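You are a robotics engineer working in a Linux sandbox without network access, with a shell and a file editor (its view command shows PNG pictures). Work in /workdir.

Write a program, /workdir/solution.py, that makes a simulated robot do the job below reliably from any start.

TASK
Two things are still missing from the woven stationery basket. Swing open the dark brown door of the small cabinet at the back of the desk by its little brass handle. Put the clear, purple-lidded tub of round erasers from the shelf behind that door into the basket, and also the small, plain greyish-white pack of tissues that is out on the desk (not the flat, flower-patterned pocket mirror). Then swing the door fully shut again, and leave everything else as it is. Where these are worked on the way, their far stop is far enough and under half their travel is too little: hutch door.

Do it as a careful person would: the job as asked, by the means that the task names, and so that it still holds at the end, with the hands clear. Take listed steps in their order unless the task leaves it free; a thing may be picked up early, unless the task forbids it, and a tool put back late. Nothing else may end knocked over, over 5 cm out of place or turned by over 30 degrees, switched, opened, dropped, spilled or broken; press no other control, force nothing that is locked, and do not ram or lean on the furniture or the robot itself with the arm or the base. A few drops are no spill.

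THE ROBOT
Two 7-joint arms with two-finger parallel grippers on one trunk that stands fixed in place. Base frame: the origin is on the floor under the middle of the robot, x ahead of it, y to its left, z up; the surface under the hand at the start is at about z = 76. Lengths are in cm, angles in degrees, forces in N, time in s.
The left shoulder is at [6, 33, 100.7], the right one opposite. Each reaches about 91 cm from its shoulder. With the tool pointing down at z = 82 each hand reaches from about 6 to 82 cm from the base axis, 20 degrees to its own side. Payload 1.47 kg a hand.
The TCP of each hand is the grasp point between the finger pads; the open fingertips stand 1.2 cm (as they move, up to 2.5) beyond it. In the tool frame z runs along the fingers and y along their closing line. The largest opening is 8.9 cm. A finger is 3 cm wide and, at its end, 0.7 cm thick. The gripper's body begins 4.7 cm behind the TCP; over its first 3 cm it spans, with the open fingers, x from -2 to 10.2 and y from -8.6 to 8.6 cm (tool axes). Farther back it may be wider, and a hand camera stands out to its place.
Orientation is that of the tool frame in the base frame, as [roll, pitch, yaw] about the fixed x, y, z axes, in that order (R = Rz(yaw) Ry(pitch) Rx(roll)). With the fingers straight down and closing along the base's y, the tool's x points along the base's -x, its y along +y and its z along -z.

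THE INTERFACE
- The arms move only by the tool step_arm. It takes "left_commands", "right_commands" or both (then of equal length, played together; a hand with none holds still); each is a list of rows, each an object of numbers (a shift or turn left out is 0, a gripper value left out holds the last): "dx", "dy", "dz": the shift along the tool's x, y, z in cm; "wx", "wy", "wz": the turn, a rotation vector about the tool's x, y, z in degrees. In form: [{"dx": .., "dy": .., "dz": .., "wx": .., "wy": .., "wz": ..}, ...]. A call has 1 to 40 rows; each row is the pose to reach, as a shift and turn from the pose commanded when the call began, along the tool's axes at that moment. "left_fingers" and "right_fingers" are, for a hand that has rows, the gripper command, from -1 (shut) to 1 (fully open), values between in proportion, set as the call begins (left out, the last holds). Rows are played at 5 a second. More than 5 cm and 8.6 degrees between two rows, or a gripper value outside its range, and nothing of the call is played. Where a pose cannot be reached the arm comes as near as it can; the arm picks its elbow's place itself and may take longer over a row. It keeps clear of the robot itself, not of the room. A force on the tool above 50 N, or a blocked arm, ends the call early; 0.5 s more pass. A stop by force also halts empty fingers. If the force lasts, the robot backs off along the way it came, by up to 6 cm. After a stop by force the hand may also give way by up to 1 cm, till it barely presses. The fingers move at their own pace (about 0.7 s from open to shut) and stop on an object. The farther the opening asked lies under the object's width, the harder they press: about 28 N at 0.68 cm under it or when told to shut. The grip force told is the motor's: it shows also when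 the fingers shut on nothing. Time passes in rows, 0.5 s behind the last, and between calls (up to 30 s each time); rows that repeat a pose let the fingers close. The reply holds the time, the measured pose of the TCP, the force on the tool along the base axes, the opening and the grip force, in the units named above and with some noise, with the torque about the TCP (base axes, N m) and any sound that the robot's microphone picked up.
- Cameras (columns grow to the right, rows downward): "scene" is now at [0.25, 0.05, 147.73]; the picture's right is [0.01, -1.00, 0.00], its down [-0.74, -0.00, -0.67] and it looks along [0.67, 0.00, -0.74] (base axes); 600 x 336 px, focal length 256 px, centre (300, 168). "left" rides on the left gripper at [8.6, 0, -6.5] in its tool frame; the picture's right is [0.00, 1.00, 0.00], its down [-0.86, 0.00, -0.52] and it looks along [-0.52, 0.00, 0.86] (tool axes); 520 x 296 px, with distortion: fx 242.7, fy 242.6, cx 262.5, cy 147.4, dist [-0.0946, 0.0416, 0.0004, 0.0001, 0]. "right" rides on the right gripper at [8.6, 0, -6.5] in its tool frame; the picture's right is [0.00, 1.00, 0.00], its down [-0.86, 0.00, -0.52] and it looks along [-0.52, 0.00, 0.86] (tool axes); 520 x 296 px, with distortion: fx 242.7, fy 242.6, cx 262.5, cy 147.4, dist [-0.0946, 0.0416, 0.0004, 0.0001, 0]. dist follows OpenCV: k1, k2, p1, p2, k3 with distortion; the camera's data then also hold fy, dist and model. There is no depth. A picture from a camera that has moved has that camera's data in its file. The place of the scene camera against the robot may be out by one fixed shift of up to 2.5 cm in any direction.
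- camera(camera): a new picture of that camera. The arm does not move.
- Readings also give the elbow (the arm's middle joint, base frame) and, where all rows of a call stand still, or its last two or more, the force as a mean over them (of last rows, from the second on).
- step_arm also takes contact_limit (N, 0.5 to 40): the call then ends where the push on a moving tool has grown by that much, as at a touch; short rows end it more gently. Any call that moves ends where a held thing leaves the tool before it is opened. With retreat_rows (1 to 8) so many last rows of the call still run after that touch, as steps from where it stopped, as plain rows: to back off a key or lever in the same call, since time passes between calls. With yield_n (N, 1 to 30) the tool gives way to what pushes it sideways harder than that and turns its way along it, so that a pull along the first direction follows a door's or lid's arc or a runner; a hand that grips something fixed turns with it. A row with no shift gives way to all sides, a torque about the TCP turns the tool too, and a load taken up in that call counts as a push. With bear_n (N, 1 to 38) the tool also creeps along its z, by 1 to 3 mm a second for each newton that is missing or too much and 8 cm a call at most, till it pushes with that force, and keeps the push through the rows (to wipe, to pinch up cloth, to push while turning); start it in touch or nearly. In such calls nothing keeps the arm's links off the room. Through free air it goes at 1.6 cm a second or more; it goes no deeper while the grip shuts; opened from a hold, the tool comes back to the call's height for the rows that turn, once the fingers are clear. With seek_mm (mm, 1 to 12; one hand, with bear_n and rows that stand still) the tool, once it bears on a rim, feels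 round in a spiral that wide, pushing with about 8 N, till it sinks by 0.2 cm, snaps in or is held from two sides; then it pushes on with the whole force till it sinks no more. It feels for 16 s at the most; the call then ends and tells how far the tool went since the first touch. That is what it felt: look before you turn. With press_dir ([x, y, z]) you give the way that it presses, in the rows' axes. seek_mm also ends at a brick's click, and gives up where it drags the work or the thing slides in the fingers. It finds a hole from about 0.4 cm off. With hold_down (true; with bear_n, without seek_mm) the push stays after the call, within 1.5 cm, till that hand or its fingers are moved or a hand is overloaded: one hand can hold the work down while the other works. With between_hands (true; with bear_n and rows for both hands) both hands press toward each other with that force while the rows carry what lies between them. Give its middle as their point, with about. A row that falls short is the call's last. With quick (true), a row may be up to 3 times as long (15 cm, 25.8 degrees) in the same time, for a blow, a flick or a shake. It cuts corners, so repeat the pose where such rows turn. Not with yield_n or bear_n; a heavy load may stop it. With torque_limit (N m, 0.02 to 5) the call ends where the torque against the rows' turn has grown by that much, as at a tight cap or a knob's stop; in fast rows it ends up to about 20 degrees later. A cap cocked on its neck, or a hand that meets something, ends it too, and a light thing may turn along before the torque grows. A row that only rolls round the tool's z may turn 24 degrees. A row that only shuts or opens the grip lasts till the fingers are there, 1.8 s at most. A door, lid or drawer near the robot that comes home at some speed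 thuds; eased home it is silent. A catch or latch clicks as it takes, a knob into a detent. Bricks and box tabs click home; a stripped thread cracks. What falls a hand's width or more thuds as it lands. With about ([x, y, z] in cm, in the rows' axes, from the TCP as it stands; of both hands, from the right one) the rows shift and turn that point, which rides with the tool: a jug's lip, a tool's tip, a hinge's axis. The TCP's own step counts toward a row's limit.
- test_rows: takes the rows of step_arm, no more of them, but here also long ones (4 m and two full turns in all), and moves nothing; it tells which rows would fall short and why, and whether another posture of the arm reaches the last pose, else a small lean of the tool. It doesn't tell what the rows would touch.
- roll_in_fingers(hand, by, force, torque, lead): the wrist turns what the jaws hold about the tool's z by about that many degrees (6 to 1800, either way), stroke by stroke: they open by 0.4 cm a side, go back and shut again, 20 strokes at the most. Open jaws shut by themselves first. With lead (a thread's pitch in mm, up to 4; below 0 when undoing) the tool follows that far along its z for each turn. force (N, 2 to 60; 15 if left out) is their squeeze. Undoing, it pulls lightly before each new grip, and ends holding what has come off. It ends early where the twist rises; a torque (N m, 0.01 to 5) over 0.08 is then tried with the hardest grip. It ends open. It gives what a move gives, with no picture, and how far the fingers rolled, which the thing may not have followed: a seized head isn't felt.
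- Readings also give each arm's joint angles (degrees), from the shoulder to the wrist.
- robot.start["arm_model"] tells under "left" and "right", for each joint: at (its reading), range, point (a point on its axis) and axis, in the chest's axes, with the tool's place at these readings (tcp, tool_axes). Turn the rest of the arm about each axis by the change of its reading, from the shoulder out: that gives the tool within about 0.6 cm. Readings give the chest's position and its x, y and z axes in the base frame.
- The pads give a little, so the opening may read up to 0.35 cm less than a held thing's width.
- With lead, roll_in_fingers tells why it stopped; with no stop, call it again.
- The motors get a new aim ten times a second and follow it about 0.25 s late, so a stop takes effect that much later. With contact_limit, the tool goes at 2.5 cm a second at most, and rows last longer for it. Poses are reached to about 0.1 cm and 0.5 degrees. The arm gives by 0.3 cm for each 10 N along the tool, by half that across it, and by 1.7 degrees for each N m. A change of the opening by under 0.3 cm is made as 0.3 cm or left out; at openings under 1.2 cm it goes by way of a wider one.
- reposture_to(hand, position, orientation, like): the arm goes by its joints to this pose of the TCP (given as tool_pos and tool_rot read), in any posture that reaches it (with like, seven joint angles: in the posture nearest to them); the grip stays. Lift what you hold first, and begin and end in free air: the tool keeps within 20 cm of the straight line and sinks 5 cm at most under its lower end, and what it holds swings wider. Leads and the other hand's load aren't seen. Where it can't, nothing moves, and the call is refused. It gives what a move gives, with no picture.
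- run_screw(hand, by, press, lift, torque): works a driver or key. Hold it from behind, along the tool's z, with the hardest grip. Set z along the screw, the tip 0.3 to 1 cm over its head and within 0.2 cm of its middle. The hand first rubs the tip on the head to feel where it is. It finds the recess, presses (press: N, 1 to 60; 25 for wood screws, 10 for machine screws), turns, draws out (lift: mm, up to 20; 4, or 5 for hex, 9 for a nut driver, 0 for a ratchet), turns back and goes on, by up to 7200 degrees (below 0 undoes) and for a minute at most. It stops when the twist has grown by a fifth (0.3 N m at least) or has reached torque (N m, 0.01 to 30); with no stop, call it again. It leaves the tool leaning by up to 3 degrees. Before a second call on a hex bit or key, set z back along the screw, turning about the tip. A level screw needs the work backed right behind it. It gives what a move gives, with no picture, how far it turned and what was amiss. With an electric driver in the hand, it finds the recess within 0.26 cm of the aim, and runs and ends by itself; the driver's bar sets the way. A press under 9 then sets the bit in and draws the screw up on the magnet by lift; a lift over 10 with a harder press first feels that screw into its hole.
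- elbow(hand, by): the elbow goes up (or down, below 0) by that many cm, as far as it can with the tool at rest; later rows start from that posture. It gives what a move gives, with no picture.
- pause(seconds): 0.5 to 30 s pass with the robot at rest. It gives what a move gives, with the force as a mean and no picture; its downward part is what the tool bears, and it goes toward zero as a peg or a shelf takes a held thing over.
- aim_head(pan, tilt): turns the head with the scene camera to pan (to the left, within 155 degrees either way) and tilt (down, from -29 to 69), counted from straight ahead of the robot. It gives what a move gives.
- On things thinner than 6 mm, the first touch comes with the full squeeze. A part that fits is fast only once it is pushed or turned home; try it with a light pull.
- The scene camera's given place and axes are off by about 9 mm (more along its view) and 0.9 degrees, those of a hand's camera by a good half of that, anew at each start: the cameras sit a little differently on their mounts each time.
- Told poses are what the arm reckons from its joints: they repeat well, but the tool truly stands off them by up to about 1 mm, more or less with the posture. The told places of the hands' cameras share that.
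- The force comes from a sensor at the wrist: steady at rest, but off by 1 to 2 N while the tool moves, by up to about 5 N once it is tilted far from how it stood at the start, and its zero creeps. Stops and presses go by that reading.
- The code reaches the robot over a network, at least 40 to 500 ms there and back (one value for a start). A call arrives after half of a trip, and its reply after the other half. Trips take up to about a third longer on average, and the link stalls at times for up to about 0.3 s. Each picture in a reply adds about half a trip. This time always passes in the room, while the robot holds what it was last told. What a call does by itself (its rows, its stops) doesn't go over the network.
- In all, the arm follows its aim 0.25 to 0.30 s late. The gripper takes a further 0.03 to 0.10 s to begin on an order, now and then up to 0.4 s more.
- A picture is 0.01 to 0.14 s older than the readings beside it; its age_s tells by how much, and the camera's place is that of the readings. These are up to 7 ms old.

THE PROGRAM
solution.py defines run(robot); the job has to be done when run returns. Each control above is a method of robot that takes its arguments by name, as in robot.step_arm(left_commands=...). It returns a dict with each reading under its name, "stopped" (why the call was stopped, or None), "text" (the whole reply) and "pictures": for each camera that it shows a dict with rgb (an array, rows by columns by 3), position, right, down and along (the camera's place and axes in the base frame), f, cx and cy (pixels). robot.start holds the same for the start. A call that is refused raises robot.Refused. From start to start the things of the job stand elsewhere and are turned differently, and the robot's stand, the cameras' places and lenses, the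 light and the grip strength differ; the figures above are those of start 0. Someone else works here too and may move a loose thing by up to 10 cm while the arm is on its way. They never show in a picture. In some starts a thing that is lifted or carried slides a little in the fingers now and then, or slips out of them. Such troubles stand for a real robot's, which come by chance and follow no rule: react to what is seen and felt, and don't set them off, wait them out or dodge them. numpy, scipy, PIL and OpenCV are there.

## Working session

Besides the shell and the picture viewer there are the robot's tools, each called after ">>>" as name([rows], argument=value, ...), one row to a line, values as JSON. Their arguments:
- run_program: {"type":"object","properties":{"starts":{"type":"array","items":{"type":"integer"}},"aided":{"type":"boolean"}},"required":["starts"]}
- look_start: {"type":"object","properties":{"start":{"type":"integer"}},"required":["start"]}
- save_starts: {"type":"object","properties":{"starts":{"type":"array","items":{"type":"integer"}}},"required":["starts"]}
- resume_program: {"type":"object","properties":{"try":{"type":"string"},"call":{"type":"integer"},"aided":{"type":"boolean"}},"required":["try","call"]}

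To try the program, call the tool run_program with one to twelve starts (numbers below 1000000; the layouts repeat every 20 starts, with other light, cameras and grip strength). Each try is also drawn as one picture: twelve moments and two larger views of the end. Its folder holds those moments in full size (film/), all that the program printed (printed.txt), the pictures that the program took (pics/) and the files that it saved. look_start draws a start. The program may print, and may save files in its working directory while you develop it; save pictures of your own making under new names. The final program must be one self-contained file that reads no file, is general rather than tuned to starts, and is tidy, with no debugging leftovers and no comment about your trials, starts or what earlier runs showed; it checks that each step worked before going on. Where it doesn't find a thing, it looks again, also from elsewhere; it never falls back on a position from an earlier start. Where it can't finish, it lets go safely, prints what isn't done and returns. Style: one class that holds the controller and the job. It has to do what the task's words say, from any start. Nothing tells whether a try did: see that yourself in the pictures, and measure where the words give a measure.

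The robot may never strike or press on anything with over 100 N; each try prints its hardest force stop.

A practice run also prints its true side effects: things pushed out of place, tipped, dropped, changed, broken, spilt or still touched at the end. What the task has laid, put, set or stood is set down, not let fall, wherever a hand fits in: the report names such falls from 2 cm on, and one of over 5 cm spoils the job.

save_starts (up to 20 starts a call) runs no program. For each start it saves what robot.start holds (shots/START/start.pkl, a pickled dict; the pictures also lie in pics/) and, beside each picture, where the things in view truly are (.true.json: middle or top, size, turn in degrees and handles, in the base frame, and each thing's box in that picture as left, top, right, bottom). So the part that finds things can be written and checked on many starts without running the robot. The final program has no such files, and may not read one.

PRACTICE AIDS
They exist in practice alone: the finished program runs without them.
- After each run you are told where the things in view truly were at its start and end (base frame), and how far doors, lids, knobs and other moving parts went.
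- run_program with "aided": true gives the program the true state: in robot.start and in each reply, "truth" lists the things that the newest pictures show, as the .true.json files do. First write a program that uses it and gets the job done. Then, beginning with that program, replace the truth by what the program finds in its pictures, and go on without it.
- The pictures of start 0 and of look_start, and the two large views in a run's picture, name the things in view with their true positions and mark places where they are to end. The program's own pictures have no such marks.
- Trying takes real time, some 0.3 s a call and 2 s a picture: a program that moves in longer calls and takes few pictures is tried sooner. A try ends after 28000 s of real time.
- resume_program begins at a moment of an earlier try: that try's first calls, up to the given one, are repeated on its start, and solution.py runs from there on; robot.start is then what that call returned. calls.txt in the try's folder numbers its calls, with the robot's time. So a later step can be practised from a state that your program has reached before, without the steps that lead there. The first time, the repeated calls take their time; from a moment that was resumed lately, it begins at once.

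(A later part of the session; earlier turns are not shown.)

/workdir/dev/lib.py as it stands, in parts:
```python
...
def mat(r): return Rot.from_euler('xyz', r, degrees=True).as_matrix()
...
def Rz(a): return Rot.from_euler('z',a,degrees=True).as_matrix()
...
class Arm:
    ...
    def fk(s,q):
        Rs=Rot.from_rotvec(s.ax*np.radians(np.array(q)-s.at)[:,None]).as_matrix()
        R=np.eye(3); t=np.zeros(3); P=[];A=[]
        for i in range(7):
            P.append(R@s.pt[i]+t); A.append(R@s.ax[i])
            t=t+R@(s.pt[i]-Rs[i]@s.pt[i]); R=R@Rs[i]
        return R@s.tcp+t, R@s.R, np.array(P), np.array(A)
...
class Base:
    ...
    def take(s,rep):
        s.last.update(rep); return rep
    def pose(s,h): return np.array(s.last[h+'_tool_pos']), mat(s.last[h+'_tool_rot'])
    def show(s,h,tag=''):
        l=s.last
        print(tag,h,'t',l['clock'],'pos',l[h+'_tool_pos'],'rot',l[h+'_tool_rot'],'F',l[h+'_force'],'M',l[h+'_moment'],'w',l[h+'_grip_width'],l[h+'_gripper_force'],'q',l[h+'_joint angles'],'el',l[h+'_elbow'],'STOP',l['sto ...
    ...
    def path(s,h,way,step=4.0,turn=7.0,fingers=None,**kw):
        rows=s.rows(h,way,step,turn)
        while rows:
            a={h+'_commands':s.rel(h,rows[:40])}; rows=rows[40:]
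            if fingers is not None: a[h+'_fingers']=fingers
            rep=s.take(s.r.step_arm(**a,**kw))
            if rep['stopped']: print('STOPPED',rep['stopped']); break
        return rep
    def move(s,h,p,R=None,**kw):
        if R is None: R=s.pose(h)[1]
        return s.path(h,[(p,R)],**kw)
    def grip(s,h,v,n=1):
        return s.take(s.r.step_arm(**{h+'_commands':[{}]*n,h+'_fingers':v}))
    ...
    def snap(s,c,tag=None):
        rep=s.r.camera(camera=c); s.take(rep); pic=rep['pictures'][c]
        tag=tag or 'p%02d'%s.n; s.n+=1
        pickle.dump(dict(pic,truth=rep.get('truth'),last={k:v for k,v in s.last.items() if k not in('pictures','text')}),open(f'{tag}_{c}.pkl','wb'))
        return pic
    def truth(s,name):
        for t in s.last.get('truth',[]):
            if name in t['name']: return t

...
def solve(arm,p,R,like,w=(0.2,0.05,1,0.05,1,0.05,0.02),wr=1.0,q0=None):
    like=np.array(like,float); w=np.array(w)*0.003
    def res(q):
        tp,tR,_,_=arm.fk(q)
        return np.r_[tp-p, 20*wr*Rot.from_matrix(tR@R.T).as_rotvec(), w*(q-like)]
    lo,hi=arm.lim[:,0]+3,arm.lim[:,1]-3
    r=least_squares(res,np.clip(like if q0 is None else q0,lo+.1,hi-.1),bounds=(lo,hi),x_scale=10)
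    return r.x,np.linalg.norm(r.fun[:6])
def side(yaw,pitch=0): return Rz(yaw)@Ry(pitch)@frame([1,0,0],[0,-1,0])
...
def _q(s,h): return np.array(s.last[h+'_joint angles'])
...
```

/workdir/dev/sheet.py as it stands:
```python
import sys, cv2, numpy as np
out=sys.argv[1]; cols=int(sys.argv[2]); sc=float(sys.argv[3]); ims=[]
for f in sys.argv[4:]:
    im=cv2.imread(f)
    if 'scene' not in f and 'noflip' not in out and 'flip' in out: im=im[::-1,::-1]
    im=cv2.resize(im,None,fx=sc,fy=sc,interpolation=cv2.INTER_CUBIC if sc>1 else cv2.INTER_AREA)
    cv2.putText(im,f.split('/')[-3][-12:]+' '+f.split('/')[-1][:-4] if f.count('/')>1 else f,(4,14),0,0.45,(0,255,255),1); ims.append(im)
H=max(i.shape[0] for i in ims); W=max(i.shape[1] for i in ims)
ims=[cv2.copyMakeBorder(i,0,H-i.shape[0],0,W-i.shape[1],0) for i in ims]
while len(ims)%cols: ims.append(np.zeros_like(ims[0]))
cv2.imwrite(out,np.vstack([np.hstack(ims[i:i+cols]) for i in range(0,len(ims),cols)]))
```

>>> run_program(starts=[1,9,5], aided=true)

```text
start 1: the program ran to its end; ended at 65 s after 49 calls; force stops 4, the hardest at 63 N; side effects: hutch door is still touched; picture: runs/005_start1/film.png
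truly, at the start (base frame, cm): hutch door middle [89.6, 11.0, 104.5], turned to 0.0 degrees (shut 0.0, open 100.0); woven basket middle [68.3, -20.6, 80.9], turned -90.0 degrees; mini tissue pack middle [42.4, -0.1, 79.7], turned 3.0 degrees
truly, at the end (base frame, cm): hutch door middle [75.2, 24.4, 104.5], turned to 90.8 degrees (shut 0.0, open 100.0); eraser tub middle [94.0, 17.6, 97.0], turned -90.0 degrees; woven basket middle [68.3, -20.6, 80.9], turned -90.0 degrees; mini tissue pack middle [42.4, -0.1, 79.7], turned 3.0 degrees; red ribbon spool middle [74.8, 24.7, 79.3], turned -90.0 degrees; green note card middle [64.0, 29.0, 76.1], turned -90.0 degrees; paste brush middle [81.0, 31.1, 83.6], turned -90.0 degrees; purple ribbon spool middle [74.5, 25.0, 77.1], turned -90.0 degrees; order pad middle [58.5, 14.0, 76.4], turned -86.0 degrees; cream note card middle [54.0, 29.0, 76.1], turned -90.0 degrees; eraser tub lid middle [94.0, 17.6, 100.8], turned -90.0 degrees; pen pot middle [81.0, 33.0, 80.9], turned -90.0 degrees; round yellow eraser middle [94.0, 17.6, 98.7], turned -90.0 degrees; paste tin lid middle [72.5, 40.0, 79.3], turned -90.0 degrees; round teal eraser middle [94.0, 17.6, 97.6], turned -90.0 degrees; round purple eraser middle [94.0, 17.6, 96.5], turned -90.0 degrees
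truly, parts that move: hutch door turns from 0 (shut) to 100 (open) degrees: 0 at the start, 0 to 100 on the way, 90.8 at the end; blue pocket notebook cover turns from 0 (shut) to 175 (open) degrees: -0 at the start, -0 to -0 on the way, -0 at the end; rainbow pocket notebook cover turns from 0 (shut) to 175 (open) degrees: -0 at the start, -0 to -0 on the way, -0 at the end; ink pad lid turns from 0 (shut) to 178 (open) degrees: -0 at the start, -0 to -0 on the way, -0 at the end
top_z': [93.3, 100.6]}
tubpre left t 51.5 pos [48.69, 25.52, 110.6] rot [-179.9, -70.0, -10.3] F [-0.3, 1.1, -0.1] M [-0.03, 0.02, -0.19] w 3.53 0.0 q [10.0, -38.8, -0.6, 166.7, -1.4, -17.9, 0.7] el [-7.99, 35.5, 126.79] STOP None
STOPPED stopped in row 5 (left hand): the force on the tool passed its limit at 50 N (the readings are from after the stop); the commanded pose is now the measured one
25 left t 55.3 pos [60.03, 23.58, 104.6] rot [-179.9, -70.0, -9.9] F [-5.2, 0.7, 2.2] M [0.08, -0.06, 0.04] w 7.56 1.0 q [10.1, -2.9, -0.2, 149.6, 0.2, -36.7, -0.1] el [9.7, 32.39, 130.2] STOP stopped in row 5 (left hand): the force on the tool passed its limit at 50 N (the readings are from after the stop); the commanded pose is now the measured one
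STOPPED stopped in row 3 (left hand): the force on the tool passed its limit at 50 N (the readings are from after the stop); the commanded pose is now the measured one
14 left t 57.7 pos [63.35, 22.54, 103.22] rot [-179.3, -69.7, -9.1] F [-8.4, 0.8, 2.3] M [0.01, -0.08, 0.08] w 7.75 0.0 q [12.6, 4.9, 0.1, 142.8, 6.7, -37.4, -4.1] el [13.5, 31.3, 129.41] STOP stopped in row 3 (left hand): the force on the tool passed its limit at 50 N (the readings are from after the stop); the commanded pose is now the measured one
STOPPED stopped in row 2 (left hand): the force on the tool passed its limit at 50 N (the readings are from after the stop); the commanded pose is now the measured one
8 left t 59.4 pos [63.58, 22.36, 103.1] rot [-177.9, -70.1, -10.0] F [-10.6, 0.9, 3.8] M [0.05, -0.09, 0.11] w 7.68 0.1 q [13.5, 5.9, 0.2, 142.2, 9.0, -38.4, -5.8] el [14.0, 31.09, 129.32] STOP stopped in row 2 (left hand): the force on the tool passed its limit at 50 N (the readings are from after the stop); the commanded pose is now the measured one
3 every row is in reach
2 every row is in reach
1.5 every row is in reach
1 every row is in reach
0.5 every row is in reach
0 every row is in reach
STOPPED stopped in row 3 (left hand): the force on the tool passed its limit at 63 N (the readings are from after the stop); the commanded pose is now the measured one
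[92.81796344 17.8068564  98.5       ] left t 63.3 pos [63.71, 21.96, 103.0] rot [-176.4, -70.9, -9.7] F [-11.5, 0.9, 3.8] M [0.12, -0.02, 0.09] w 7.68 0.0 q [16.3, 7.2, 0.3, 141.4, 15.8, -40.3, -9.9] el [14.48, 30.5, 129.1] STOP stopped in row 3 (left hand): the force on the tool passed its limit at 63 N (the readings are from after the stop); the commanded pose is now the measured one

start 9: the program ran to its end; ended at 72 s after 47 calls; force stops 1, the hardest at 50 N; side effects: none; picture: runs/005_start9/film.png
truly, at the start (base frame, cm): hutch door middle [89.6, -8.9, 104.5], turned to 0.0 degrees (shut 0.0, open 100.0); woven basket middle [68.3, -40.5, 80.9], turned -90.0 degrees; mini tissue pack middle [41.5, -20.3, 79.7], turned -159.0 degrees
truly, at the end (base frame, cm): hutch door middle [75.5, 1.7, 104.5], turned to 79.5 degrees (shut 0.0, open 100.0); eraser tub middle [94.0, -16.7, 97.0], turned -90.0 degrees; woven basket middle [68.3, -40.5, 80.9], turned -90.0 degrees; mini tissue pack middle [41.5, -20.3, 79.7], turned -159.0 degrees; round teal eraser middle [94.0, -16.7, 97.6], turned -90.0 degrees; eraser tub lid middle [94.0, -16.7, 100.8], turned -90.0 degrees; round purple eraser middle [94.0, -16.7, 96.5], turned -90.0 degrees; round orange eraser middle [94.0, -16.7, 95.4], turned -90.0 degrees; round pink eraser middle [94.0, -16.7, 94.3], turned -90.0 degrees; yellow satin scrunchie middle [89.4, -15.0, 87.4], turned -10.0 degrees; pink satin scrunchie middle [87.3, -14.9, 85.0], turned -30.0 degrees; blue satin scrunchie middle [88.0, -14.9, 82.6], turned -50.0 degrees; black zip pouch middle [90.6, -31.9, 91.2], turned -90.0 degrees; ribbed pot middle [88.2, -13.7, 80.6], turned -90.0 degrees; green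 legal pad middle [81.7, -30.9, 86.2], turned -85.0 degrees; mesh zip wallet middle [101.5, -32.0, 91.8], turned -90.0 degrees
truly, parts that move: hutch door turns from 0 (shut) to 100 (open) degrees: 0 at the start, 0 to 79.7 on the way, 79.5 at the end; blue pocket notebook cover turns from 0 (shut) to 175 (open) degrees: -0 at the start, -0 to -0 on the way, -0 at the end; rainbow pocket notebook cover turns from 0 (shut) to 175 (open) degrees: -0 at the start, -0 to -0 on the way, -0 at the end; grey floral bag clip lever turns from 0 (shut) to 20 (open) degrees: -0 at the start, -0 to -0 on the way, -0 at the end; lemon print bag clip lever turns from 0 (shut) to 20 (open) degrees: -0 at the start, -0 to -0 on the way, -0 at the end; correction tape supply reel turns from 0 (shut) to 360 (open) degrees: -0 at the start, -0 to -0 on the way, -0 at the end; floral notebook cover turns from 0 (shut) to 185 (open) degrees: -0 at the start, -0 to -0 on the way, -0 at the end; ink pad lid turns from 0 (shut) to 178 (open) degrees: -0 at the start, -0 to -0 on the way, -0 at the end
3] el [18.99, -22.81, 125.49] STOP None
78 right t 38.9 pos [66.69, 3.45, 107.03] rot [-90.0, 0.0, -118.2] F [1.2, -2.7, 0.2] M [-0.03, 0.2, -0.38] w 0.8 23.6 q [45.9, 37.1, 5.6, 82.6, -98.6, 81.8, -150.2] el [20.8, -17.0, 120.91] STOP None
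 right t 42.0 pos [66.72, 3.57, 107.01] rot [-89.5, 0.1, -117.5] F [0.2, -0.6, 0.2] M [-0.02, 0.09, 0.03] w 3.51 0.2 q [45.9, 36.9, 5.4, 83.2, -99.4, 81.3, -149.5] el [20.82, -16.99, 121.01] STOP None
 right t 43.5 pos [57.95, 8.16, 107.09] rot [-89.5, 0.1, -117.5] F [0.5, -0.8, 0.2] M [-0.02, 0.1, 0.04] w 3.51 0.0 q [54.0, 34.3, 8.3, 87.4, -95.3, 91.3, -148.6] el [17.61, -15.68, 122.02] STOP None
 right t 46.1 pos [45.88, 8.3, 110.02] rot [-89.5, 0.1, -117.4] F [-0.2, -0.5, 0.3] M [0.0, 0.12, 0.05] w 3.51 0.0 q [61.8, 23.3, 12.9, 99.4, -88.8, 102.3, -147.1] el [12.68, -18.11, 125.61] STOP None
{'name': 'eraser tub', 'centre': [94.0, -16.7, 97.0], 'size': [4.8, 4.7, 7.2], 'yaw': -90.0, 'tilt': 0, 'foot_top_z': [93.3, 100.6]}
tubpre right t 53.5 pos [48.77, -25.17, 110.55] rot [-179.7, -69.9, 10.2] F [-0.3, -0.6, -1.0] M [0.02, -0.04, 0.07] w 3.51 0.2 q [10.5, -38.2, -0.3, 166.4, -0.6, -18.1, 0.4] el [-7.78, -35.6, 126.99] STOP None
25 right t 58.8 pos [69.43, -21.26, 99.7] rot [180.0, -69.9, 10.6] F [0.0, -1.1, -0.6] M [0.05, -0.01, 0.12] w 7.52 0.0 q [10.1, 19.3, 0.4, 130.2, -0.1, -39.4, -0.1] el [20.4, -30.39, 126.61] STOP None
14 right t 61.8 pos [80.18, -19.39, 99.39] rot [179.4, -70.3, 10.6] F [0.2, -1.0, -0.6] M [0.04, 0.01, 0.13] w 7.52 0.1 q [11.0, 35.7, -0.4, 103.5, 1.2, -29.5, -0.8] el [27.0, -29.02, 121.4] STOP None
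8 right t 64.7 pos [86.16, -18.1, 99.51] rot [-180.0, -69.9, 10.6] F [0.1, -1.2, -0.6] M [0.04, 0.0, 0.15] w 7.52 0.0 q [10.4, 46.0, 0.3, 84.7, 0.2, -20.5, -0.4] el [30.3, -28.48, 117.3] STOP None
3 every row is in reach
2 every row is in reach
1.5 every row is in reach
1 every row is in reach
0.5 every row is in reach
0 every row is in reach
STOPPED stopped in row 5 (right hand): the force on the tool passed its limit at 50 N (the readings are from after the stop); the commanded pose is now the measured one
[ 92.82007049 -16.91855513  98.5       ] right t 69.9 pos [89.79, -17.22, 98.99] rot [179.4, -69.9, 10.3] F [-4.5, -2.5, 0.3] M [0.03, -0.11, -0.12] w 7.64 1.6 q [12.6, 54.6, -2.6, 70.1, 2.1, -14.5, 0.2] el [32.29, -27.38, 113.4] STOP stopped in row 5 (right hand): the force on the tool passed its limit at 50 N (the readings are from after the stop); the commanded pose is now the measured one

start 5: the program ran to its end; ended at 52 s after 49 calls; force stops 0; side effects: none; picture: runs/005_start5/film.png
truly, at the start (base frame, cm): hutch door middle [89.6, 26.0, 104.5], turned to 0.0 degrees (shut 0.0, open 100.0); woven basket middle [68.3, -5.6, 80.9], turned -90.0 degrees; mini tissue pack middle [36.2, 14.0, 79.7], turned -48.0 degrees
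truly, at the end (base frame, cm): hutch door middle [75.3, 41.2, 104.5], turned to 98.4 degrees (shut 0.0, open 100.0); eraser tub middle [94.0, 27.8, 97.0], turned -90.0 degrees; woven basket middle [68.3, -5.6, 80.9], turned -90.0 degrees; mini tissue pack middle [36.2, 14.0, 79.7], turned -48.0 degrees; eraser tub lid middle [94.0, 27.8, 100.8], turned -90.0 degrees; yellow satin scrunchie middle [89.4, 20.0, 87.4], turned -10.0 degrees; pink satin scrunchie middle [87.3, 20.1, 85.0], turned -30.0 degrees; yellow ribbon spool middle [93.8, 34.8, 81.5], turned -90.0 degrees; ribbed pot middle [88.2, 21.3, 80.6], turned -90.0 degrees; wrapping cloth middle [100.0, 27.8, 118.4], its own corners [[90.0, 38.2, 118.4], [89.4, 18.4, 118.4], [109.3, 17.8, 118.6], [109.9, 37.5, 118.4]], 100% lying open; pack of blue cards middle [104.5, 31.5, 80.5], turned -86.0 degrees; green ribbon spool middle [94.0, 34.5, 77.1], turned -90.0 degrees; black zip pouch middle [90.6, 3.0, 91.2], turned -90.0 degrees; mesh zip wallet middle [101.5, 3.0, 91.8], turned -90.0 degrees; red ribbon spool middle [74.8, 39.7, 79.3], turned -90.0 degrees; green legal pad middle [81.7, 4.1, 86.2], turned -85.0 degrees
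truly, parts that move: hutch door turns from 0 (shut) to 100 (open) degrees: 0 at the start, 0 to 98.7 on the way, 98.4 at the end; blue pocket notebook cover turns from 0 (shut) to 175 (open) degrees: -0 at the start, -0 to -0 on the way, -0 at the end; rainbow pocket notebook cover turns from 0 (shut) to 175 (open) degrees: -0 at the start, -0 to -0 on the way, -0 at the end; ink pad lid turns from 0 (shut) to 178 (open) degrees: -0 at the start, -0 to -0 on the way, -0 at the end; grey floral bag clip lever turns from 0 (shut) to 20 (open) degrees: -0 at the start, -0 to -0 on the way, -0 at the end
s [75.11, 22.94, 106.93] rot [-90.2, 0.0, -118.6] F [3.6, 2.5, -7.5] M [0.05, 0.08, -0.14] w 0.77 28.0 q [-2.7, 16.4, 5.4, 109.5, 139.5, 42.5, 120.4] el [19.31, 33.08, 127.31] STOP None
55 left t 29.2 pos [69.02, 30.12, 106.95] rot [-90.1, 0.1, -125.6] F [-1.2, -1.9, -10.2] M [0.04, 0.14, -0.15] w 0.77 27.6 q [-11.1, 8.6, 0.7, 121.5, 121.7, 57.8, 130.5] el [15.42, 34.81, 128.91] STOP None
97 left t 31.7 pos [67.47, 45.77, 106.96] rot [-89.9, -0.3, -137.1] F [-0.5, -2.1, -11.8] M [0.08, 0.16, -0.29] w 0.79 27.8 q [-25.8, 22.9, -9.4, 104.0, 98.0, 85.4, 143.6] el [20.2, 40.81, 125.7] STOP None
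 left t 34.3 pos [67.5, 45.8, 106.94] rot [-89.6, 0.1, -136.5] F [0.0, 0.3, -0.3] M [0.02, 0.0, 0.15] w 3.52 0.0 q [-25.8, 22.8, -9.3, 104.4, 98.6, 85.0, 142.9] el [20.2, 40.81, 125.7] STOP None
 left t 35.6 pos [60.73, 53.19, 107.27] rot [-89.7, 0.1, -136.5] F [0.0, 0.3, -0.3] M [0.02, -0.01, 0.14] w 3.52 0.1 q [-33.7, 21.8, -13.9, 105.7, 92.4, 95.8, 142.9] el [18.3, 42.71, 126.01] STOP None
 left t 37.4 pos [48.69, 53.15, 110.27] rot [-89.7, 0.2, -136.5] F [0.2, 0.5, -0.4] M [0.01, 0.0, 0.11] w 3.52 0.1 q [-39.2, 6.0, -19.5, 121.4, 82.7, 103.3, 141.6] el [11.1, 39.37, 129.3] STOP None
{'name': 'eraser tub', 'centre': [94.0, 27.8, 97.0], 'size': [4.8, 4.7, 7.2], 'yaw': -90.0, 'tilt': 0, 'foot_top_z': [93.3, 100.6]}
tubpre left t 42.9 pos [48.05, 30.51, 110.49] rot [-179.4, -70.1, -4.0] F [0.3, 0.2, -0.3] M [0.04, -0.07, 0.02] w 3.52 0.2 q [3.1, -42.2, 0.0, 168.8, -0.7, -16.7, 0.4] el [-9.8, 33.9, 125.9] STOP None
25 left t 46.2 pos [69.1, 29.32, 99.51] rot [-179.7, -70.1, -3.7] F [-0.1, 0.1, -0.2] M [0.05, -0.09, 0.05] w 7.52 0.1 q [2.7, 18.0, 0.6, 133.0, 0.0, -41.1, -0.3] el [19.99, 32.29, 126.92] STOP None
14 left t 47.6 pos [80.0, 28.66, 99.54] rot [-179.8, -70.1, -3.7] F [-0.2, -0.1, -0.3] M [0.05, -0.11, 0.08] w 7.52 0.1 q [2.9, 33.5, 0.5, 107.0, 0.1, -30.6, -0.5] el [26.51, 31.88, 122.21] STOP None
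8 left t 48.8 pos [85.98, 28.24, 99.34] rot [179.7, -69.6, -2.7] F [0.0, 0.1, -0.3] M [0.06, -0.1, 0.05] w 7.52 0.1 q [4.0, 43.4, -0.4, 89.4, 1.4, -22.4, -0.7] el [29.89, 31.39, 118.4] STOP None
3 every row is in reach
2 every row is in reach
1.5 every row is in reach
1 every row is in reach
0.5 every row is in reach
0 every row is in reach
[92.80208957 27.87078562 98.5       ] left t 51.4 pos [92.89, 27.92, 98.59] rot [-179.8, -70.1, -3.7] F [0.0, 0.1, -0.5] M [0.04, -0.12, 0.05] w 7.52 0.0 q [3.1, 59.6, 0.5, 61.6, 0.4, -11.4, -0.9] el [33.9, 31.42, 111.01] STOP None
```

```bash
cd /workdir; for s in 1 9; do R=runs/005_start$s; grep -E "(left|right) t |posture|IK" $R/printed.txt | cut -c1-250 | head -20; ls $R/pics/*.png | tr '\n' ' '; done; python3 dev/sheet.py pics/a.png 3 1.1 $(ls runs/005_start1/pics/*.png | tail -n 6) $(ls runs/005_start9/pics/*.png | tail -n 6) $(ls runs/005_start5/pics/*.png | tail -n 3)
```

```text
pre left t 16.4 pos [60.21, 18.62, 110.93] rot [-89.9, 0.0, -120.4] F [0.0, 1.0, -0.5] M [-0.03, 0.0, -0.2] w 8.89 0.1 q [10.6, -12.5, -1.4, 136.6, 145.3, 39.5, 117.9] el [4.81, 33.29, 130.4] STOP None
 left t 19.5 pos [73.96, 10.64, 107.1] rot [-89.9, -0.1, -120.0] F [0.1, 1.0, -0.4] M [-0.01, 0.02, -0.2] w 4.45 0.0 q [13.5, 18.3, 1.9, 105.6, 154.8, 36.5, 110.3] el [19.69, 29.51, 126.89] STOP None
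 left t 21.7 pos [80.94, 6.53, 106.98] rot [-90.1, 0.3, -120.1] F [0.1, 1.0, -0.4] M [-0.01, 0.02, -0.21] w 4.45 0.1 q [15.7, 33.6, 2.7, 82.6, 153.6, 28.2, 111.7] el [25.68, 27.22, 122.2] STOP None
 left t 25.9 pos [85.36, 3.84, 106.9] rot [-90.0, -0.1, -120.1] F [0.1, 0.9, -0.4] M [-0.02, 0.02, -0.19] w 4.45 0.0 q [17.4, 46.1, 3.5, 62.5, 149.7, 20.7, 116.3] el [29.5, 25.28, 117.2] STOP None
 left t 27.9 pos [85.39, 3.88, 106.94] rot [-90.0, -0.1, -120.5] F [0.2, 1.1, 0.1] M [0.0, 0.0, -0.17] w 0.8 27.9 q [17.1, 46.1, 3.9, 62.4, 148.4, 20.9, 117.1] el [29.6, 25.4, 117.21] STOP None
1 left t 29.1 pos [85.19, 3.89, 106.95] rot [-90.0, 0.0, -120.4] F [4.7, -0.2, -0.3] M [-0.04, -0.02, -0.27] w 0.8 27.6 q [17.1, 45.4, 3.8, 63.5, 149.4, 21.2, 116.2] el [29.41, 25.51, 117.49] STOP None
2 left t 30.1 pos [84.55, 3.99, 106.94] rot [-90.0, -0.1, -120.7] F [2.3, 0.6, -1.1] M [-0.01, -0.03, -0.4] w 0.8 28.7 q [16.8, 43.8, 4.0, 66.2, 149.7, 22.2, 115.7] el [28.89, 25.69, 118.2] STOP None
4 left t 31.2 pos [83.98, 4.1, 106.95] rot [-90.1, -0.1, -121.0] F [1.5, -0.7, -2.4] M [-0.04, 0.0, -0.41] w 0.8 27.3 q [16.5, 42.3, 4.2, 68.8, 149.9, 23.1, 115.2] el [28.52, 25.9, 118.88] STOP None
10 left t 32.6 pos [81.61, 4.68, 106.96] rot [-90.1, -0.1, -122.0] F [0.2, -2.0, -4.0] M [-0.04, 0.05, -0.48] w 0.8 27.9 q [15.3, 36.5, 4.9, 78.2, 150.7, 26.9, 113.6] el [26.7, 26.89, 121.09] STOP None
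30 left t 34.2 pos [75.13, 8.0, 106.97] rot [-90.0, 0.0, -125.8] F [-1.0, -3.1, -4.6] M [-0.02, 0.03, -0.52] w 0.76 28.0 q [10.3, 22.5, 6.5, 100.4, 146.2, 36.8, 115.6] el [21.6, 29.63, 125.8] STOP None
55 left t 36.1 pos [68.98, 15.2, 107.0] rot [-90.1, 0.1, -129.8] F [-4.8, -3.5, -4.8] M [-0.08, 0.11, -0.55] w 0.76 27.8 q [3.0, 9.7, 4.4, 119.0, 134.2, 48.4, 123.3] el [16.1, 32.11, 128.69] STOP None
97 left t 38.8 pos [67.58, 31.0, 106.96] rot [-90.0, -0.1, -136.9] F [2.2, -1.8, -6.3] M [-0.09, 0.09, -0.6] w 0.8 28.4 q [-10.9, 12.1, -6.3, 118.0, 108.3, 71.2, 137.3] el [16.89, 35.71, 128.31] STOP None
 left t 41.3 pos [67.63, 31.03, 106.97] rot [-90.0, -0.1, -137.1] F [0.2, 0.9, -0.8] M [-0.09, -0.02, -0.19] w 3.53 0.0 q [-11.0, 12.4, -6.4, 117.7, 108.1, 71.5, 137.4] el [17.11, 35.71, 128.19] STOP None
 left t 42.8 pos [60.59, 38.24, 107.18] rot [-90.0, -0.1, -136.1] F [0.0, 0.5, -1.0] M [-0.1, -0.04, -0.15] w 3.53 0.0 q [-17.9, 5.3, -12.2, 126.7, 100.1, 80.5, 137.5] el [13.1, 36.5, 129.4] STOP None
 left t 45.0 pos [48.61, 38.27, 110.05] rot [-90.0, -0.1, -136.0] F [0.2, 0.6, -0.9] M [-0.08, -0.02, -0.17] w 3.53 0.2 q [-23.0, -16.9, -17.0, 145.0, 89.1, 83.2, 141.2] el [2.0, 33.0, 130.19] STOP None
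tubpre left t 51.5 pos [48.69, 25.52, 110.6] rot [-179.9, -70.0, -10.3] F [-0.3, 1.1, -0.1] M [-0.03, 0.02, -0.19] w 3.53 0.0 q [10.0, -38.8, -0.6, 166.7, -1.4, -17.9, 0.7] el [-7.99, 35.5, 126.79] STOP None
25 left t 55.3 pos [60.03, 23.58, 104.6] rot [-179.9, -70.0, -9.9] F [-5.2, 0.7, 2.2] M [0.08, -0.06, 0.04] w 7.56 1.0 q [10.1, -2.9, -0.2, 149.6, 0.2, -36.7, -0.1] el [9.7, 32.39, 130.2] STOP stopped in row 5 (left hand): the force on the tool passe
14 left t 57.7 pos [63.35, 22.54, 103.22] rot [-179.3, -69.7, -9.1] F [-8.4, 0.8, 2.3] M [0.01, -0.08, 0.08] w 7.75 0.0 q [12.6, 4.9, 0.1, 142.8, 6.7, -37.4, -4.1] el [13.5, 31.3, 129.41] STOP stopped in row 3 (left hand): the force on the tool passe
8 left t 59.4 pos [63.58, 22.36, 103.1] rot [-177.9, -70.1, -10.0] F [-10.6, 0.9, 3.8] M [0.05, -0.09, 0.11] w 7.68 0.1 q [13.5, 5.9, 0.2, 142.2, 9.0, -38.4, -5.8] el [14.0, 31.09, 129.32] STOP stopped in row 2 (left hand): the force on the tool pass
[92.81796344 17.8068564  98.5       ] left t 63.3 pos [63.71, 21.96, 103.0] rot [-176.4, -70.9, -9.7] F [-11.5, 0.9, 3.8] M [0.12, -0.02, 0.09] w 7.68 0.0 q [16.3, 7.2, 0.3, 141.4, 15.8, -40.3, -9.9] el [14.48, 30.5, 129.1] STOP stopped in row 3 (lef
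runs/005_start1/pics/000_left.png runs/005_start1/pics/000_right.png runs/005_start1/pics/000_scene.png runs/005_start1/pics/005_scene.png runs/005_start1/pics/011_left.png runs/005_start1/pics/014_left.png runs/005_start1/pics/016_left.png runs/005_start1/pics/019_left.png runs/005_start1/pics/030_left.png runs/005_start1/pics/034_left.png runs/005_start1/pics/036_scene.png runs/005_start1/pics/042_left.png runs/005_start1/pics/044_left.png runs/005_start1/pics/047_left.png runs/005_start1/pics/049_left.png runs/005_start1/pics/058_left.png runs/005_start1/pics/059_scene.png posture off [  46.  -40.  -15.  124.  -89.   82. -133.] [ -91.9  -55.9   41.6   93.7 -151.1  -46.6  -26. ] None
pre right t 16.4 pos [56.14, -17.32, 110.99] rot [-90.2, -0.1, -88.5] F [0.0, -0.9, -0.4] M [-0.04, 0.03, 0.12] w 8.88 0.1 q [21.1, -19.6, 2.4, 143.0, -143.4, 38.9, -119.2] el [1.39, -34.49, 130.1] STOP None
 right t 19.2 pos [72.13, -16.93, 107.03] rot [-90.1, 0.0, -88.4] F [0.0, -1.1, -0.6] M [-0.04, 0.02, 0.15] w 4.48 0.0 q [18.0, 12.1, -0.9, 114.2, -154.9, 38.9, -109.8] el [16.81, -29.6, 128.2] STOP None
 right t 21.5 pos [80.11, -16.62, 107.05] rot [-90.0, 0.1, -88.3] F [-0.1, -1.1, -0.6] M [-0.04, 0.02, 0.14] w 4.48 0.0 q [16.0, 26.3, -1.6, 93.8, -155.4, 32.4, -110.3] el [22.99, -28.3, 124.61] STOP None
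 right t 25.2 pos [85.28, -16.54, 107.05] rot [-89.7, -0.1, -88.3] F [0.2, -1.0, -0.7] M [-0.04, 0.0, 0.16] w 4.48 0.1 q [14.6, 36.8, -2.0, 77.7, -154.3, 26.8, -112.2] el [27.1, -27.7, 121.01] STOP None
 right t 27.5 pos [85.26, -16.52, 107.0] rot [-89.7, -0.1, -88.3] F [0.5, -1.1, -0.3] M [-0.04, 0.06, 0.15] w 0.76 23.4 q [14.5, 36.8, -1.9, 77.7, -154.4, 26.8, -112.1] el [27.1, -27.7, 121.01] STOP None
1 right t 28.6 pos [85.19, -16.51, 107.01] rot [-90.2, 0.0, -88.6] F [6.9, -0.5, -0.4] M [-0.1, 0.04, 0.23] w 0.76 24.0 q [14.8, 36.6, -2.3, 77.6, -153.1, 26.2, -113.1] el [27.0, -27.72, 121.1] STOP None
2 right t 29.8 pos [84.36, -16.37, 106.98] rot [-89.7, -0.1, -89.6] F [2.8, -0.4, -0.5] M [-0.01, 0.03, -0.11] w 0.76 23.5 q [15.9, 35.0, -2.8, 80.8, -151.4, 28.7, -114.1] el [26.39, -27.49, 121.69] STOP None
4 right t 31.0 pos [83.79, -16.27, 107.0] rot [-90.3, -0.1, -90.1] F [2.2, -0.1, -0.3] M [-0.09, 0.06, -0.18] w 0.76 24.3 q [16.5, 33.9, -3.1, 82.2, -149.9, 28.7, -115.2] el [25.92, -27.39, 122.11] STOP None
10 right t 33.2 pos [81.59, -15.68, 106.99] rot [-89.9, 0.1, -92.1] F [1.3, -2.3, -2.0] M [-0.28, 0.09, -0.14] w 0.76 24.0 q [19.0, 29.9, -3.7, 89.1, -145.9, 33.2, -117.5] el [24.2, -27.1, 123.51] STOP None
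30 right t 35.0 pos [74.96, -12.1, 107.01] rot [-90.3, 0.0, -99.2] F [-1.0, -2.6, -3.4] M [0.01, 0.16, 0.08] w 0.76 23.8 q [27.4, 21.5, -3.2, 102.9, -129.6, 45.9, -128.5] el [19.99, -26.1, 126.01] STOP None
55 right t 37.0 pos [69.15, -4.95, 107.0] rot [-90.1, 0.1, -109.7] F [1.1, -1.5, 0.1] M [-0.17, 0.21, -0.07] w 0.76 23.9 q [37.5, 23.6, 2.0, 102.0, -109.8, 65.6, -140.3] el [18.99, -22.81, 125.49] STOP None
78 right t 38.9 pos [66.69, 3.45, 107.03] rot [-90.0, 0.0, -118.2] F [1.2, -2.7, 0.2] M [-0.03, 0.2, -0.38] w 0.8 23.6 q [45.9, 37.1, 5.6, 82.6, -98.6, 81.8, -150.2] el [20.8, -17.0, 120.91] STOP None
 right t 42.0 pos [66.72, 3.57, 107.01] rot [-89.5, 0.1, -117.5] F [0.2, -0.6, 0.2] M [-0.02, 0.09, 0.03] w 3.51 0.2 q [45.9, 36.9, 5.4, 83.2, -99.4, 81.3, -149.5] el [20.82, -16.99, 121.01] STOP None
 right t 43.5 pos [57.95, 8.16, 107.09] rot [-89.5, 0.1, -117.5] F [0.5, -0.8, 0.2] M [-0.02, 0.1, 0.04] w 3.51 0.0 q [54.0, 34.3, 8.3, 87.4, -95.3, 91.3, -148.6] el [17.61, -15.68, 122.02] STOP None
 right t 46.1 pos [45.88, 8.3, 110.02] rot [-89.5, 0.1, -117.4] F [-0.2, -0.5, 0.3] M [0.0, 0.12, 0.05] w 3.51 0.0 q [61.8, 23.3, 12.9, 99.4, -88.8, 102.3, -147.1] el [12.68, -18.11, 125.61] STOP None
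tubpre right t 53.5 pos [48.77, -25.17, 110.55] rot [-179.7, -69.9, 10.2] F [-0.3, -0.6, -1.0] M [0.02, -0.04, 0.07] w 3.51 0.2 q [10.5, -38.2, -0.3, 166.4, -0.6, -18.1, 0.4] el [-7.78, -35.6, 126.99] STOP None
25 right t 58.8 pos [69.43, -21.26, 99.7] rot [180.0, -69.9, 10.6] F [0.0, -1.1, -0.6] M [0.05, -0.01, 0.12] w 7.52 0.0 q [10.1, 19.3, 0.4, 130.2, -0.1, -39.4, -0.1] el [20.4, -30.39, 126.61] STOP None
14 right t 61.8 pos [80.18, -19.39, 99.39] rot [179.4, -70.3, 10.6] F [0.2, -1.0, -0.6] M [0.04, 0.01, 0.13] w 7.52 0.1 q [11.0, 35.7, -0.4, 103.5, 1.2, -29.5, -0.8] el [27.0, -29.02, 121.4] STOP None
8 right t 64.7 pos [86.16, -18.1, 99.51] rot [-180.0, -69.9, 10.6] F [0.1, -1.2, -0.6] M [0.04, 0.0, 0.15] w 7.52 0.0 q [10.4, 46.0, 0.3, 84.7, 0.2, -20.5, -0.4] el [30.3, -28.48, 117.3] STOP None
runs/005_start9/pics/000_left.png runs/005_start9/pics/000_right.png runs/005_start9/pics/000_scene.png runs/005_start9/pics/005_scene.png runs/005_start9/pics/009_right.png runs/005_start9/pics/012_right.png runs/005_start9/pics/014_right.png runs/005_start9/pics/017_right.png runs/005_start9/pics/028_right.png runs/005_start9/pics/032_right.png runs/005_start9/pics/034_scene.png runs/005_start9/pics/040_right.png runs/005_start9/pics/043_right.png runs/005_start9/pics/045_right.png runs/005_start9/pics/048_right.png runs/005_start9/pics/057_right.png runs/005_start9/pics/058_scene.png 
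```

View /workdir/pics/a.png

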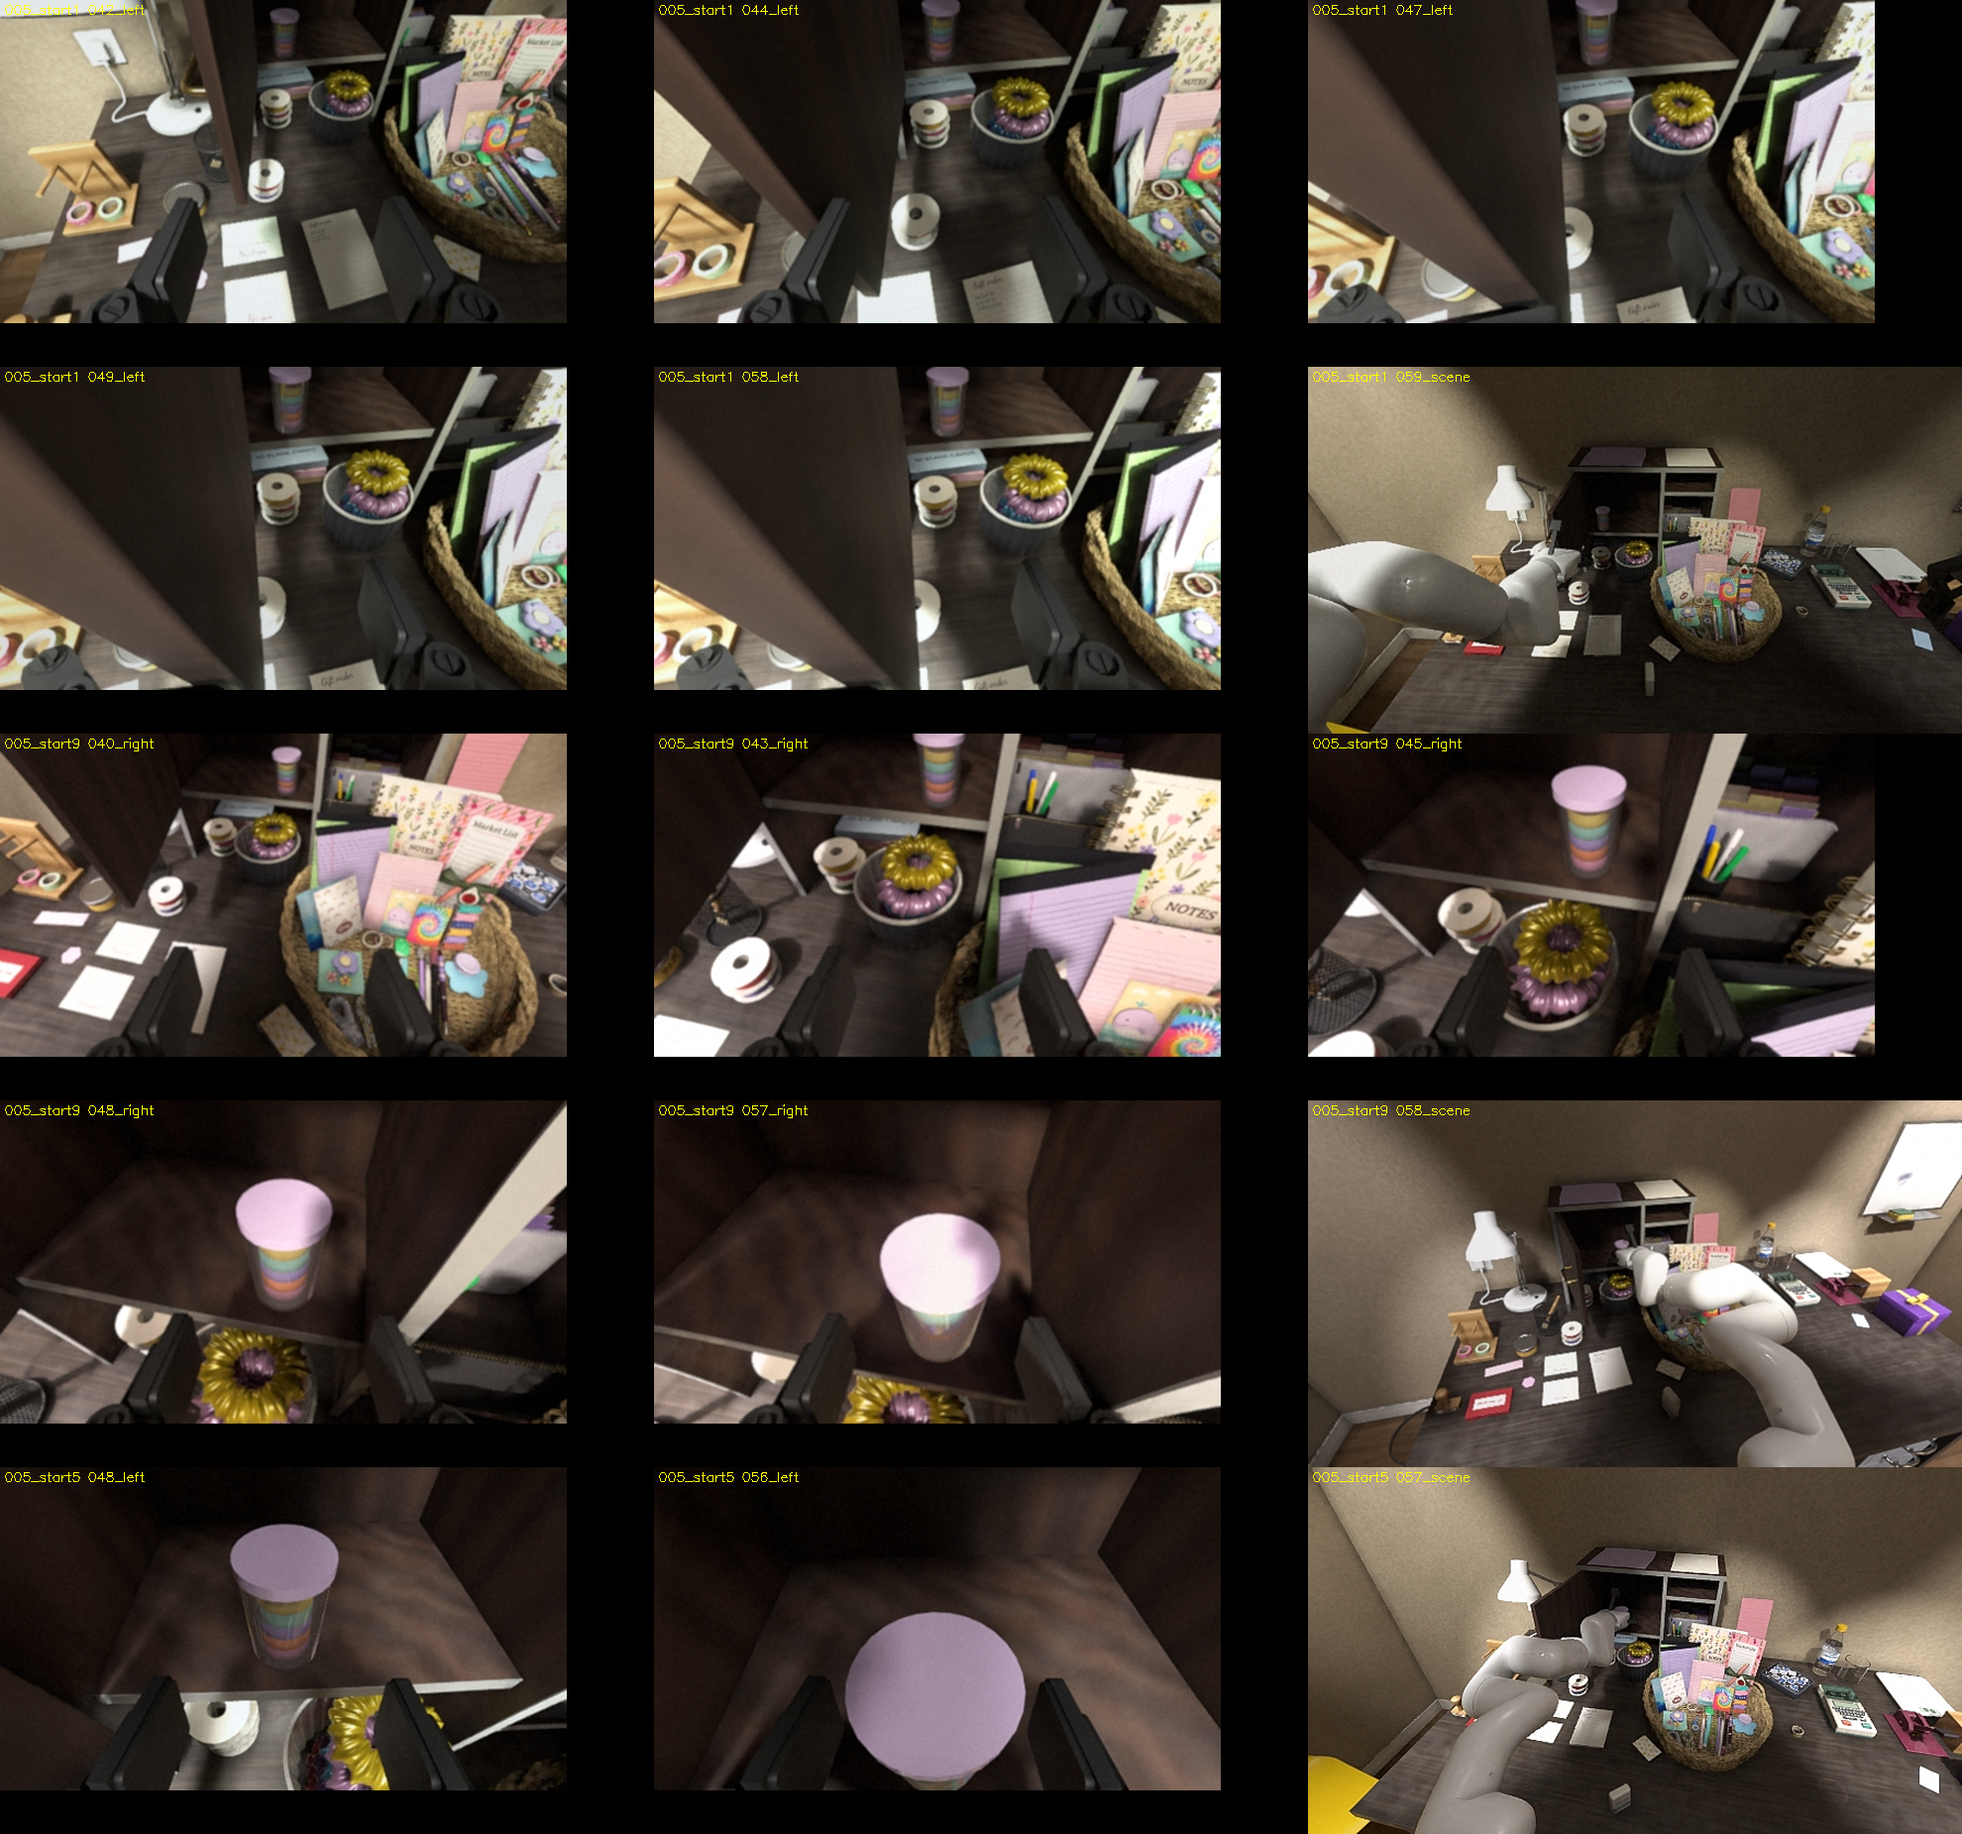

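```bash
cd /workdir/dev; cat >> lib.py <<'E'

def _sweep(s,h,q1,**k):
    q0=_q(s,h); n=int(np.ceil(np.abs(q1-q0).max()/6))
    way=[s.arm[h].fk(q0+(q1-q0)*i/n)[:2] for i in range(1,n+1)]
    rep=s.path(h,way,step=4.9,turn=8.4,**k)
    if np.abs(_q(s,h)-q1).max()>10: print('posture off',np.round(q1),_q(s,h),s.last['stopped'])
def _sgoto(s,h,p,R,like,**k):
    q,e=solve(s.arm[h],np.array(p,float),R,like)
    if e>0.1: print('IK err',e)
    _sweep(s,h,q,**k)
Base.sweep=_sweep; Base.sgoto=_sgoto
E
cat > e4.py <<'E'

def run(robot):
    b=Base(robot)
    D=mat([180,0,180])
    t=[t for t in robot.start['truth'] if 'hutch' in t['name']][0]
    K=np.array([t for t in robot.start['truth'] if 'tissue' in t['name']][0]['centre'])
    B=np.array([t for t in robot.start['truth'] if 'basket' in t['name']][0]['centre'])
    b.move('right',[30,-42,120],D); b.move('left',[30,42,120],D)
    H=np.array(t['handles'][0]); P=np.array(t['pivot']); P[2]=H[2]
    b.take(robot.aim_head(pan=0,tilt=40)); b.snap('scene','head0')
    h='left' if H[1]+8>0 else 'right'; S=np.array([6,33 if h=='left' else -33,100.7]); sg=1 if h=='left' else -1
    bear=lambda p: np.degrees(np.arctan2(p[1]-S[1],p[0]-S[0]))
    # pack and basket from above
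    b.move('right',K+[0,0,22],D); b.snap('right','pack0')
    b.move('right',K+[0,0,12],D); b.snap('right','pack1')
    b.move('right',[B[0]-12,B[1],104],D); b.snap('right','bask0')
    b.move('right',[B[0]-8,B[1]-10,94],D); b.snap('right','bask1'); b.show('right')
    b.move('right',[B[0]-12,B[1]-10,104],D)
    b.move('right',[30,-42,120],D)
    amax=97 if h=='left' else 85
    y0=bear(H)-10; y1=-(amax-52)
    like=[0,0,0,120,160*sg,40,90*sg]
    R=side(y0)
    b.sgoto(h,H-26*R[:,2]+[0,0,0],R,like); b.show(h,'pre'); b.snap(h,'han0')
    b.move(h,H-14*R[:,2],R,fingers=0.0); b.show(h); b.snap(h,'han1')
    b.move(h,H-6*R[:,2],R); b.show(h); b.snap(h,'han2')
    b.move(h,H-0.8*R[:,2],R,step=1.5)
    b.grip(h,-1); b.show(h)
    for a0,a1 in((0,1),(1,4),(4,30),(30,amax)):
        way=[]
        for a in np.linspace(a0,a1,int(np.ceil((a1-a0)/5))+1)[1:]:
            R=side(y0+(y1-y0)*a/amax); way.append((P+Rz(-a)@(H-P)-0.8*R[:,2],R))
        rep=b.path(h,way); b.show(h,a1)
    b.grip(h,0); b.show(h)
    b.move(h,b.pose(h)[0]-6*R[:,2]); b.snap(h,'han3')
    b.move(h,b.pose(h)[0]-8*R[:,2]); b.snap(h,'han4')
    b.move(h,b.pose(h)[0]+[-12,0,3]); b.show(h)
    b.sgoto(h,[30,42*sg,120],D,[60,-50,-30,105,-30,120,-160]); b.show(h); b.snap('scene','head1')
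    print('TUB',b.truth('eraser tub'), P)
E
cat lib.py e4.py > ../solution.py
```

```text
(no output)
```

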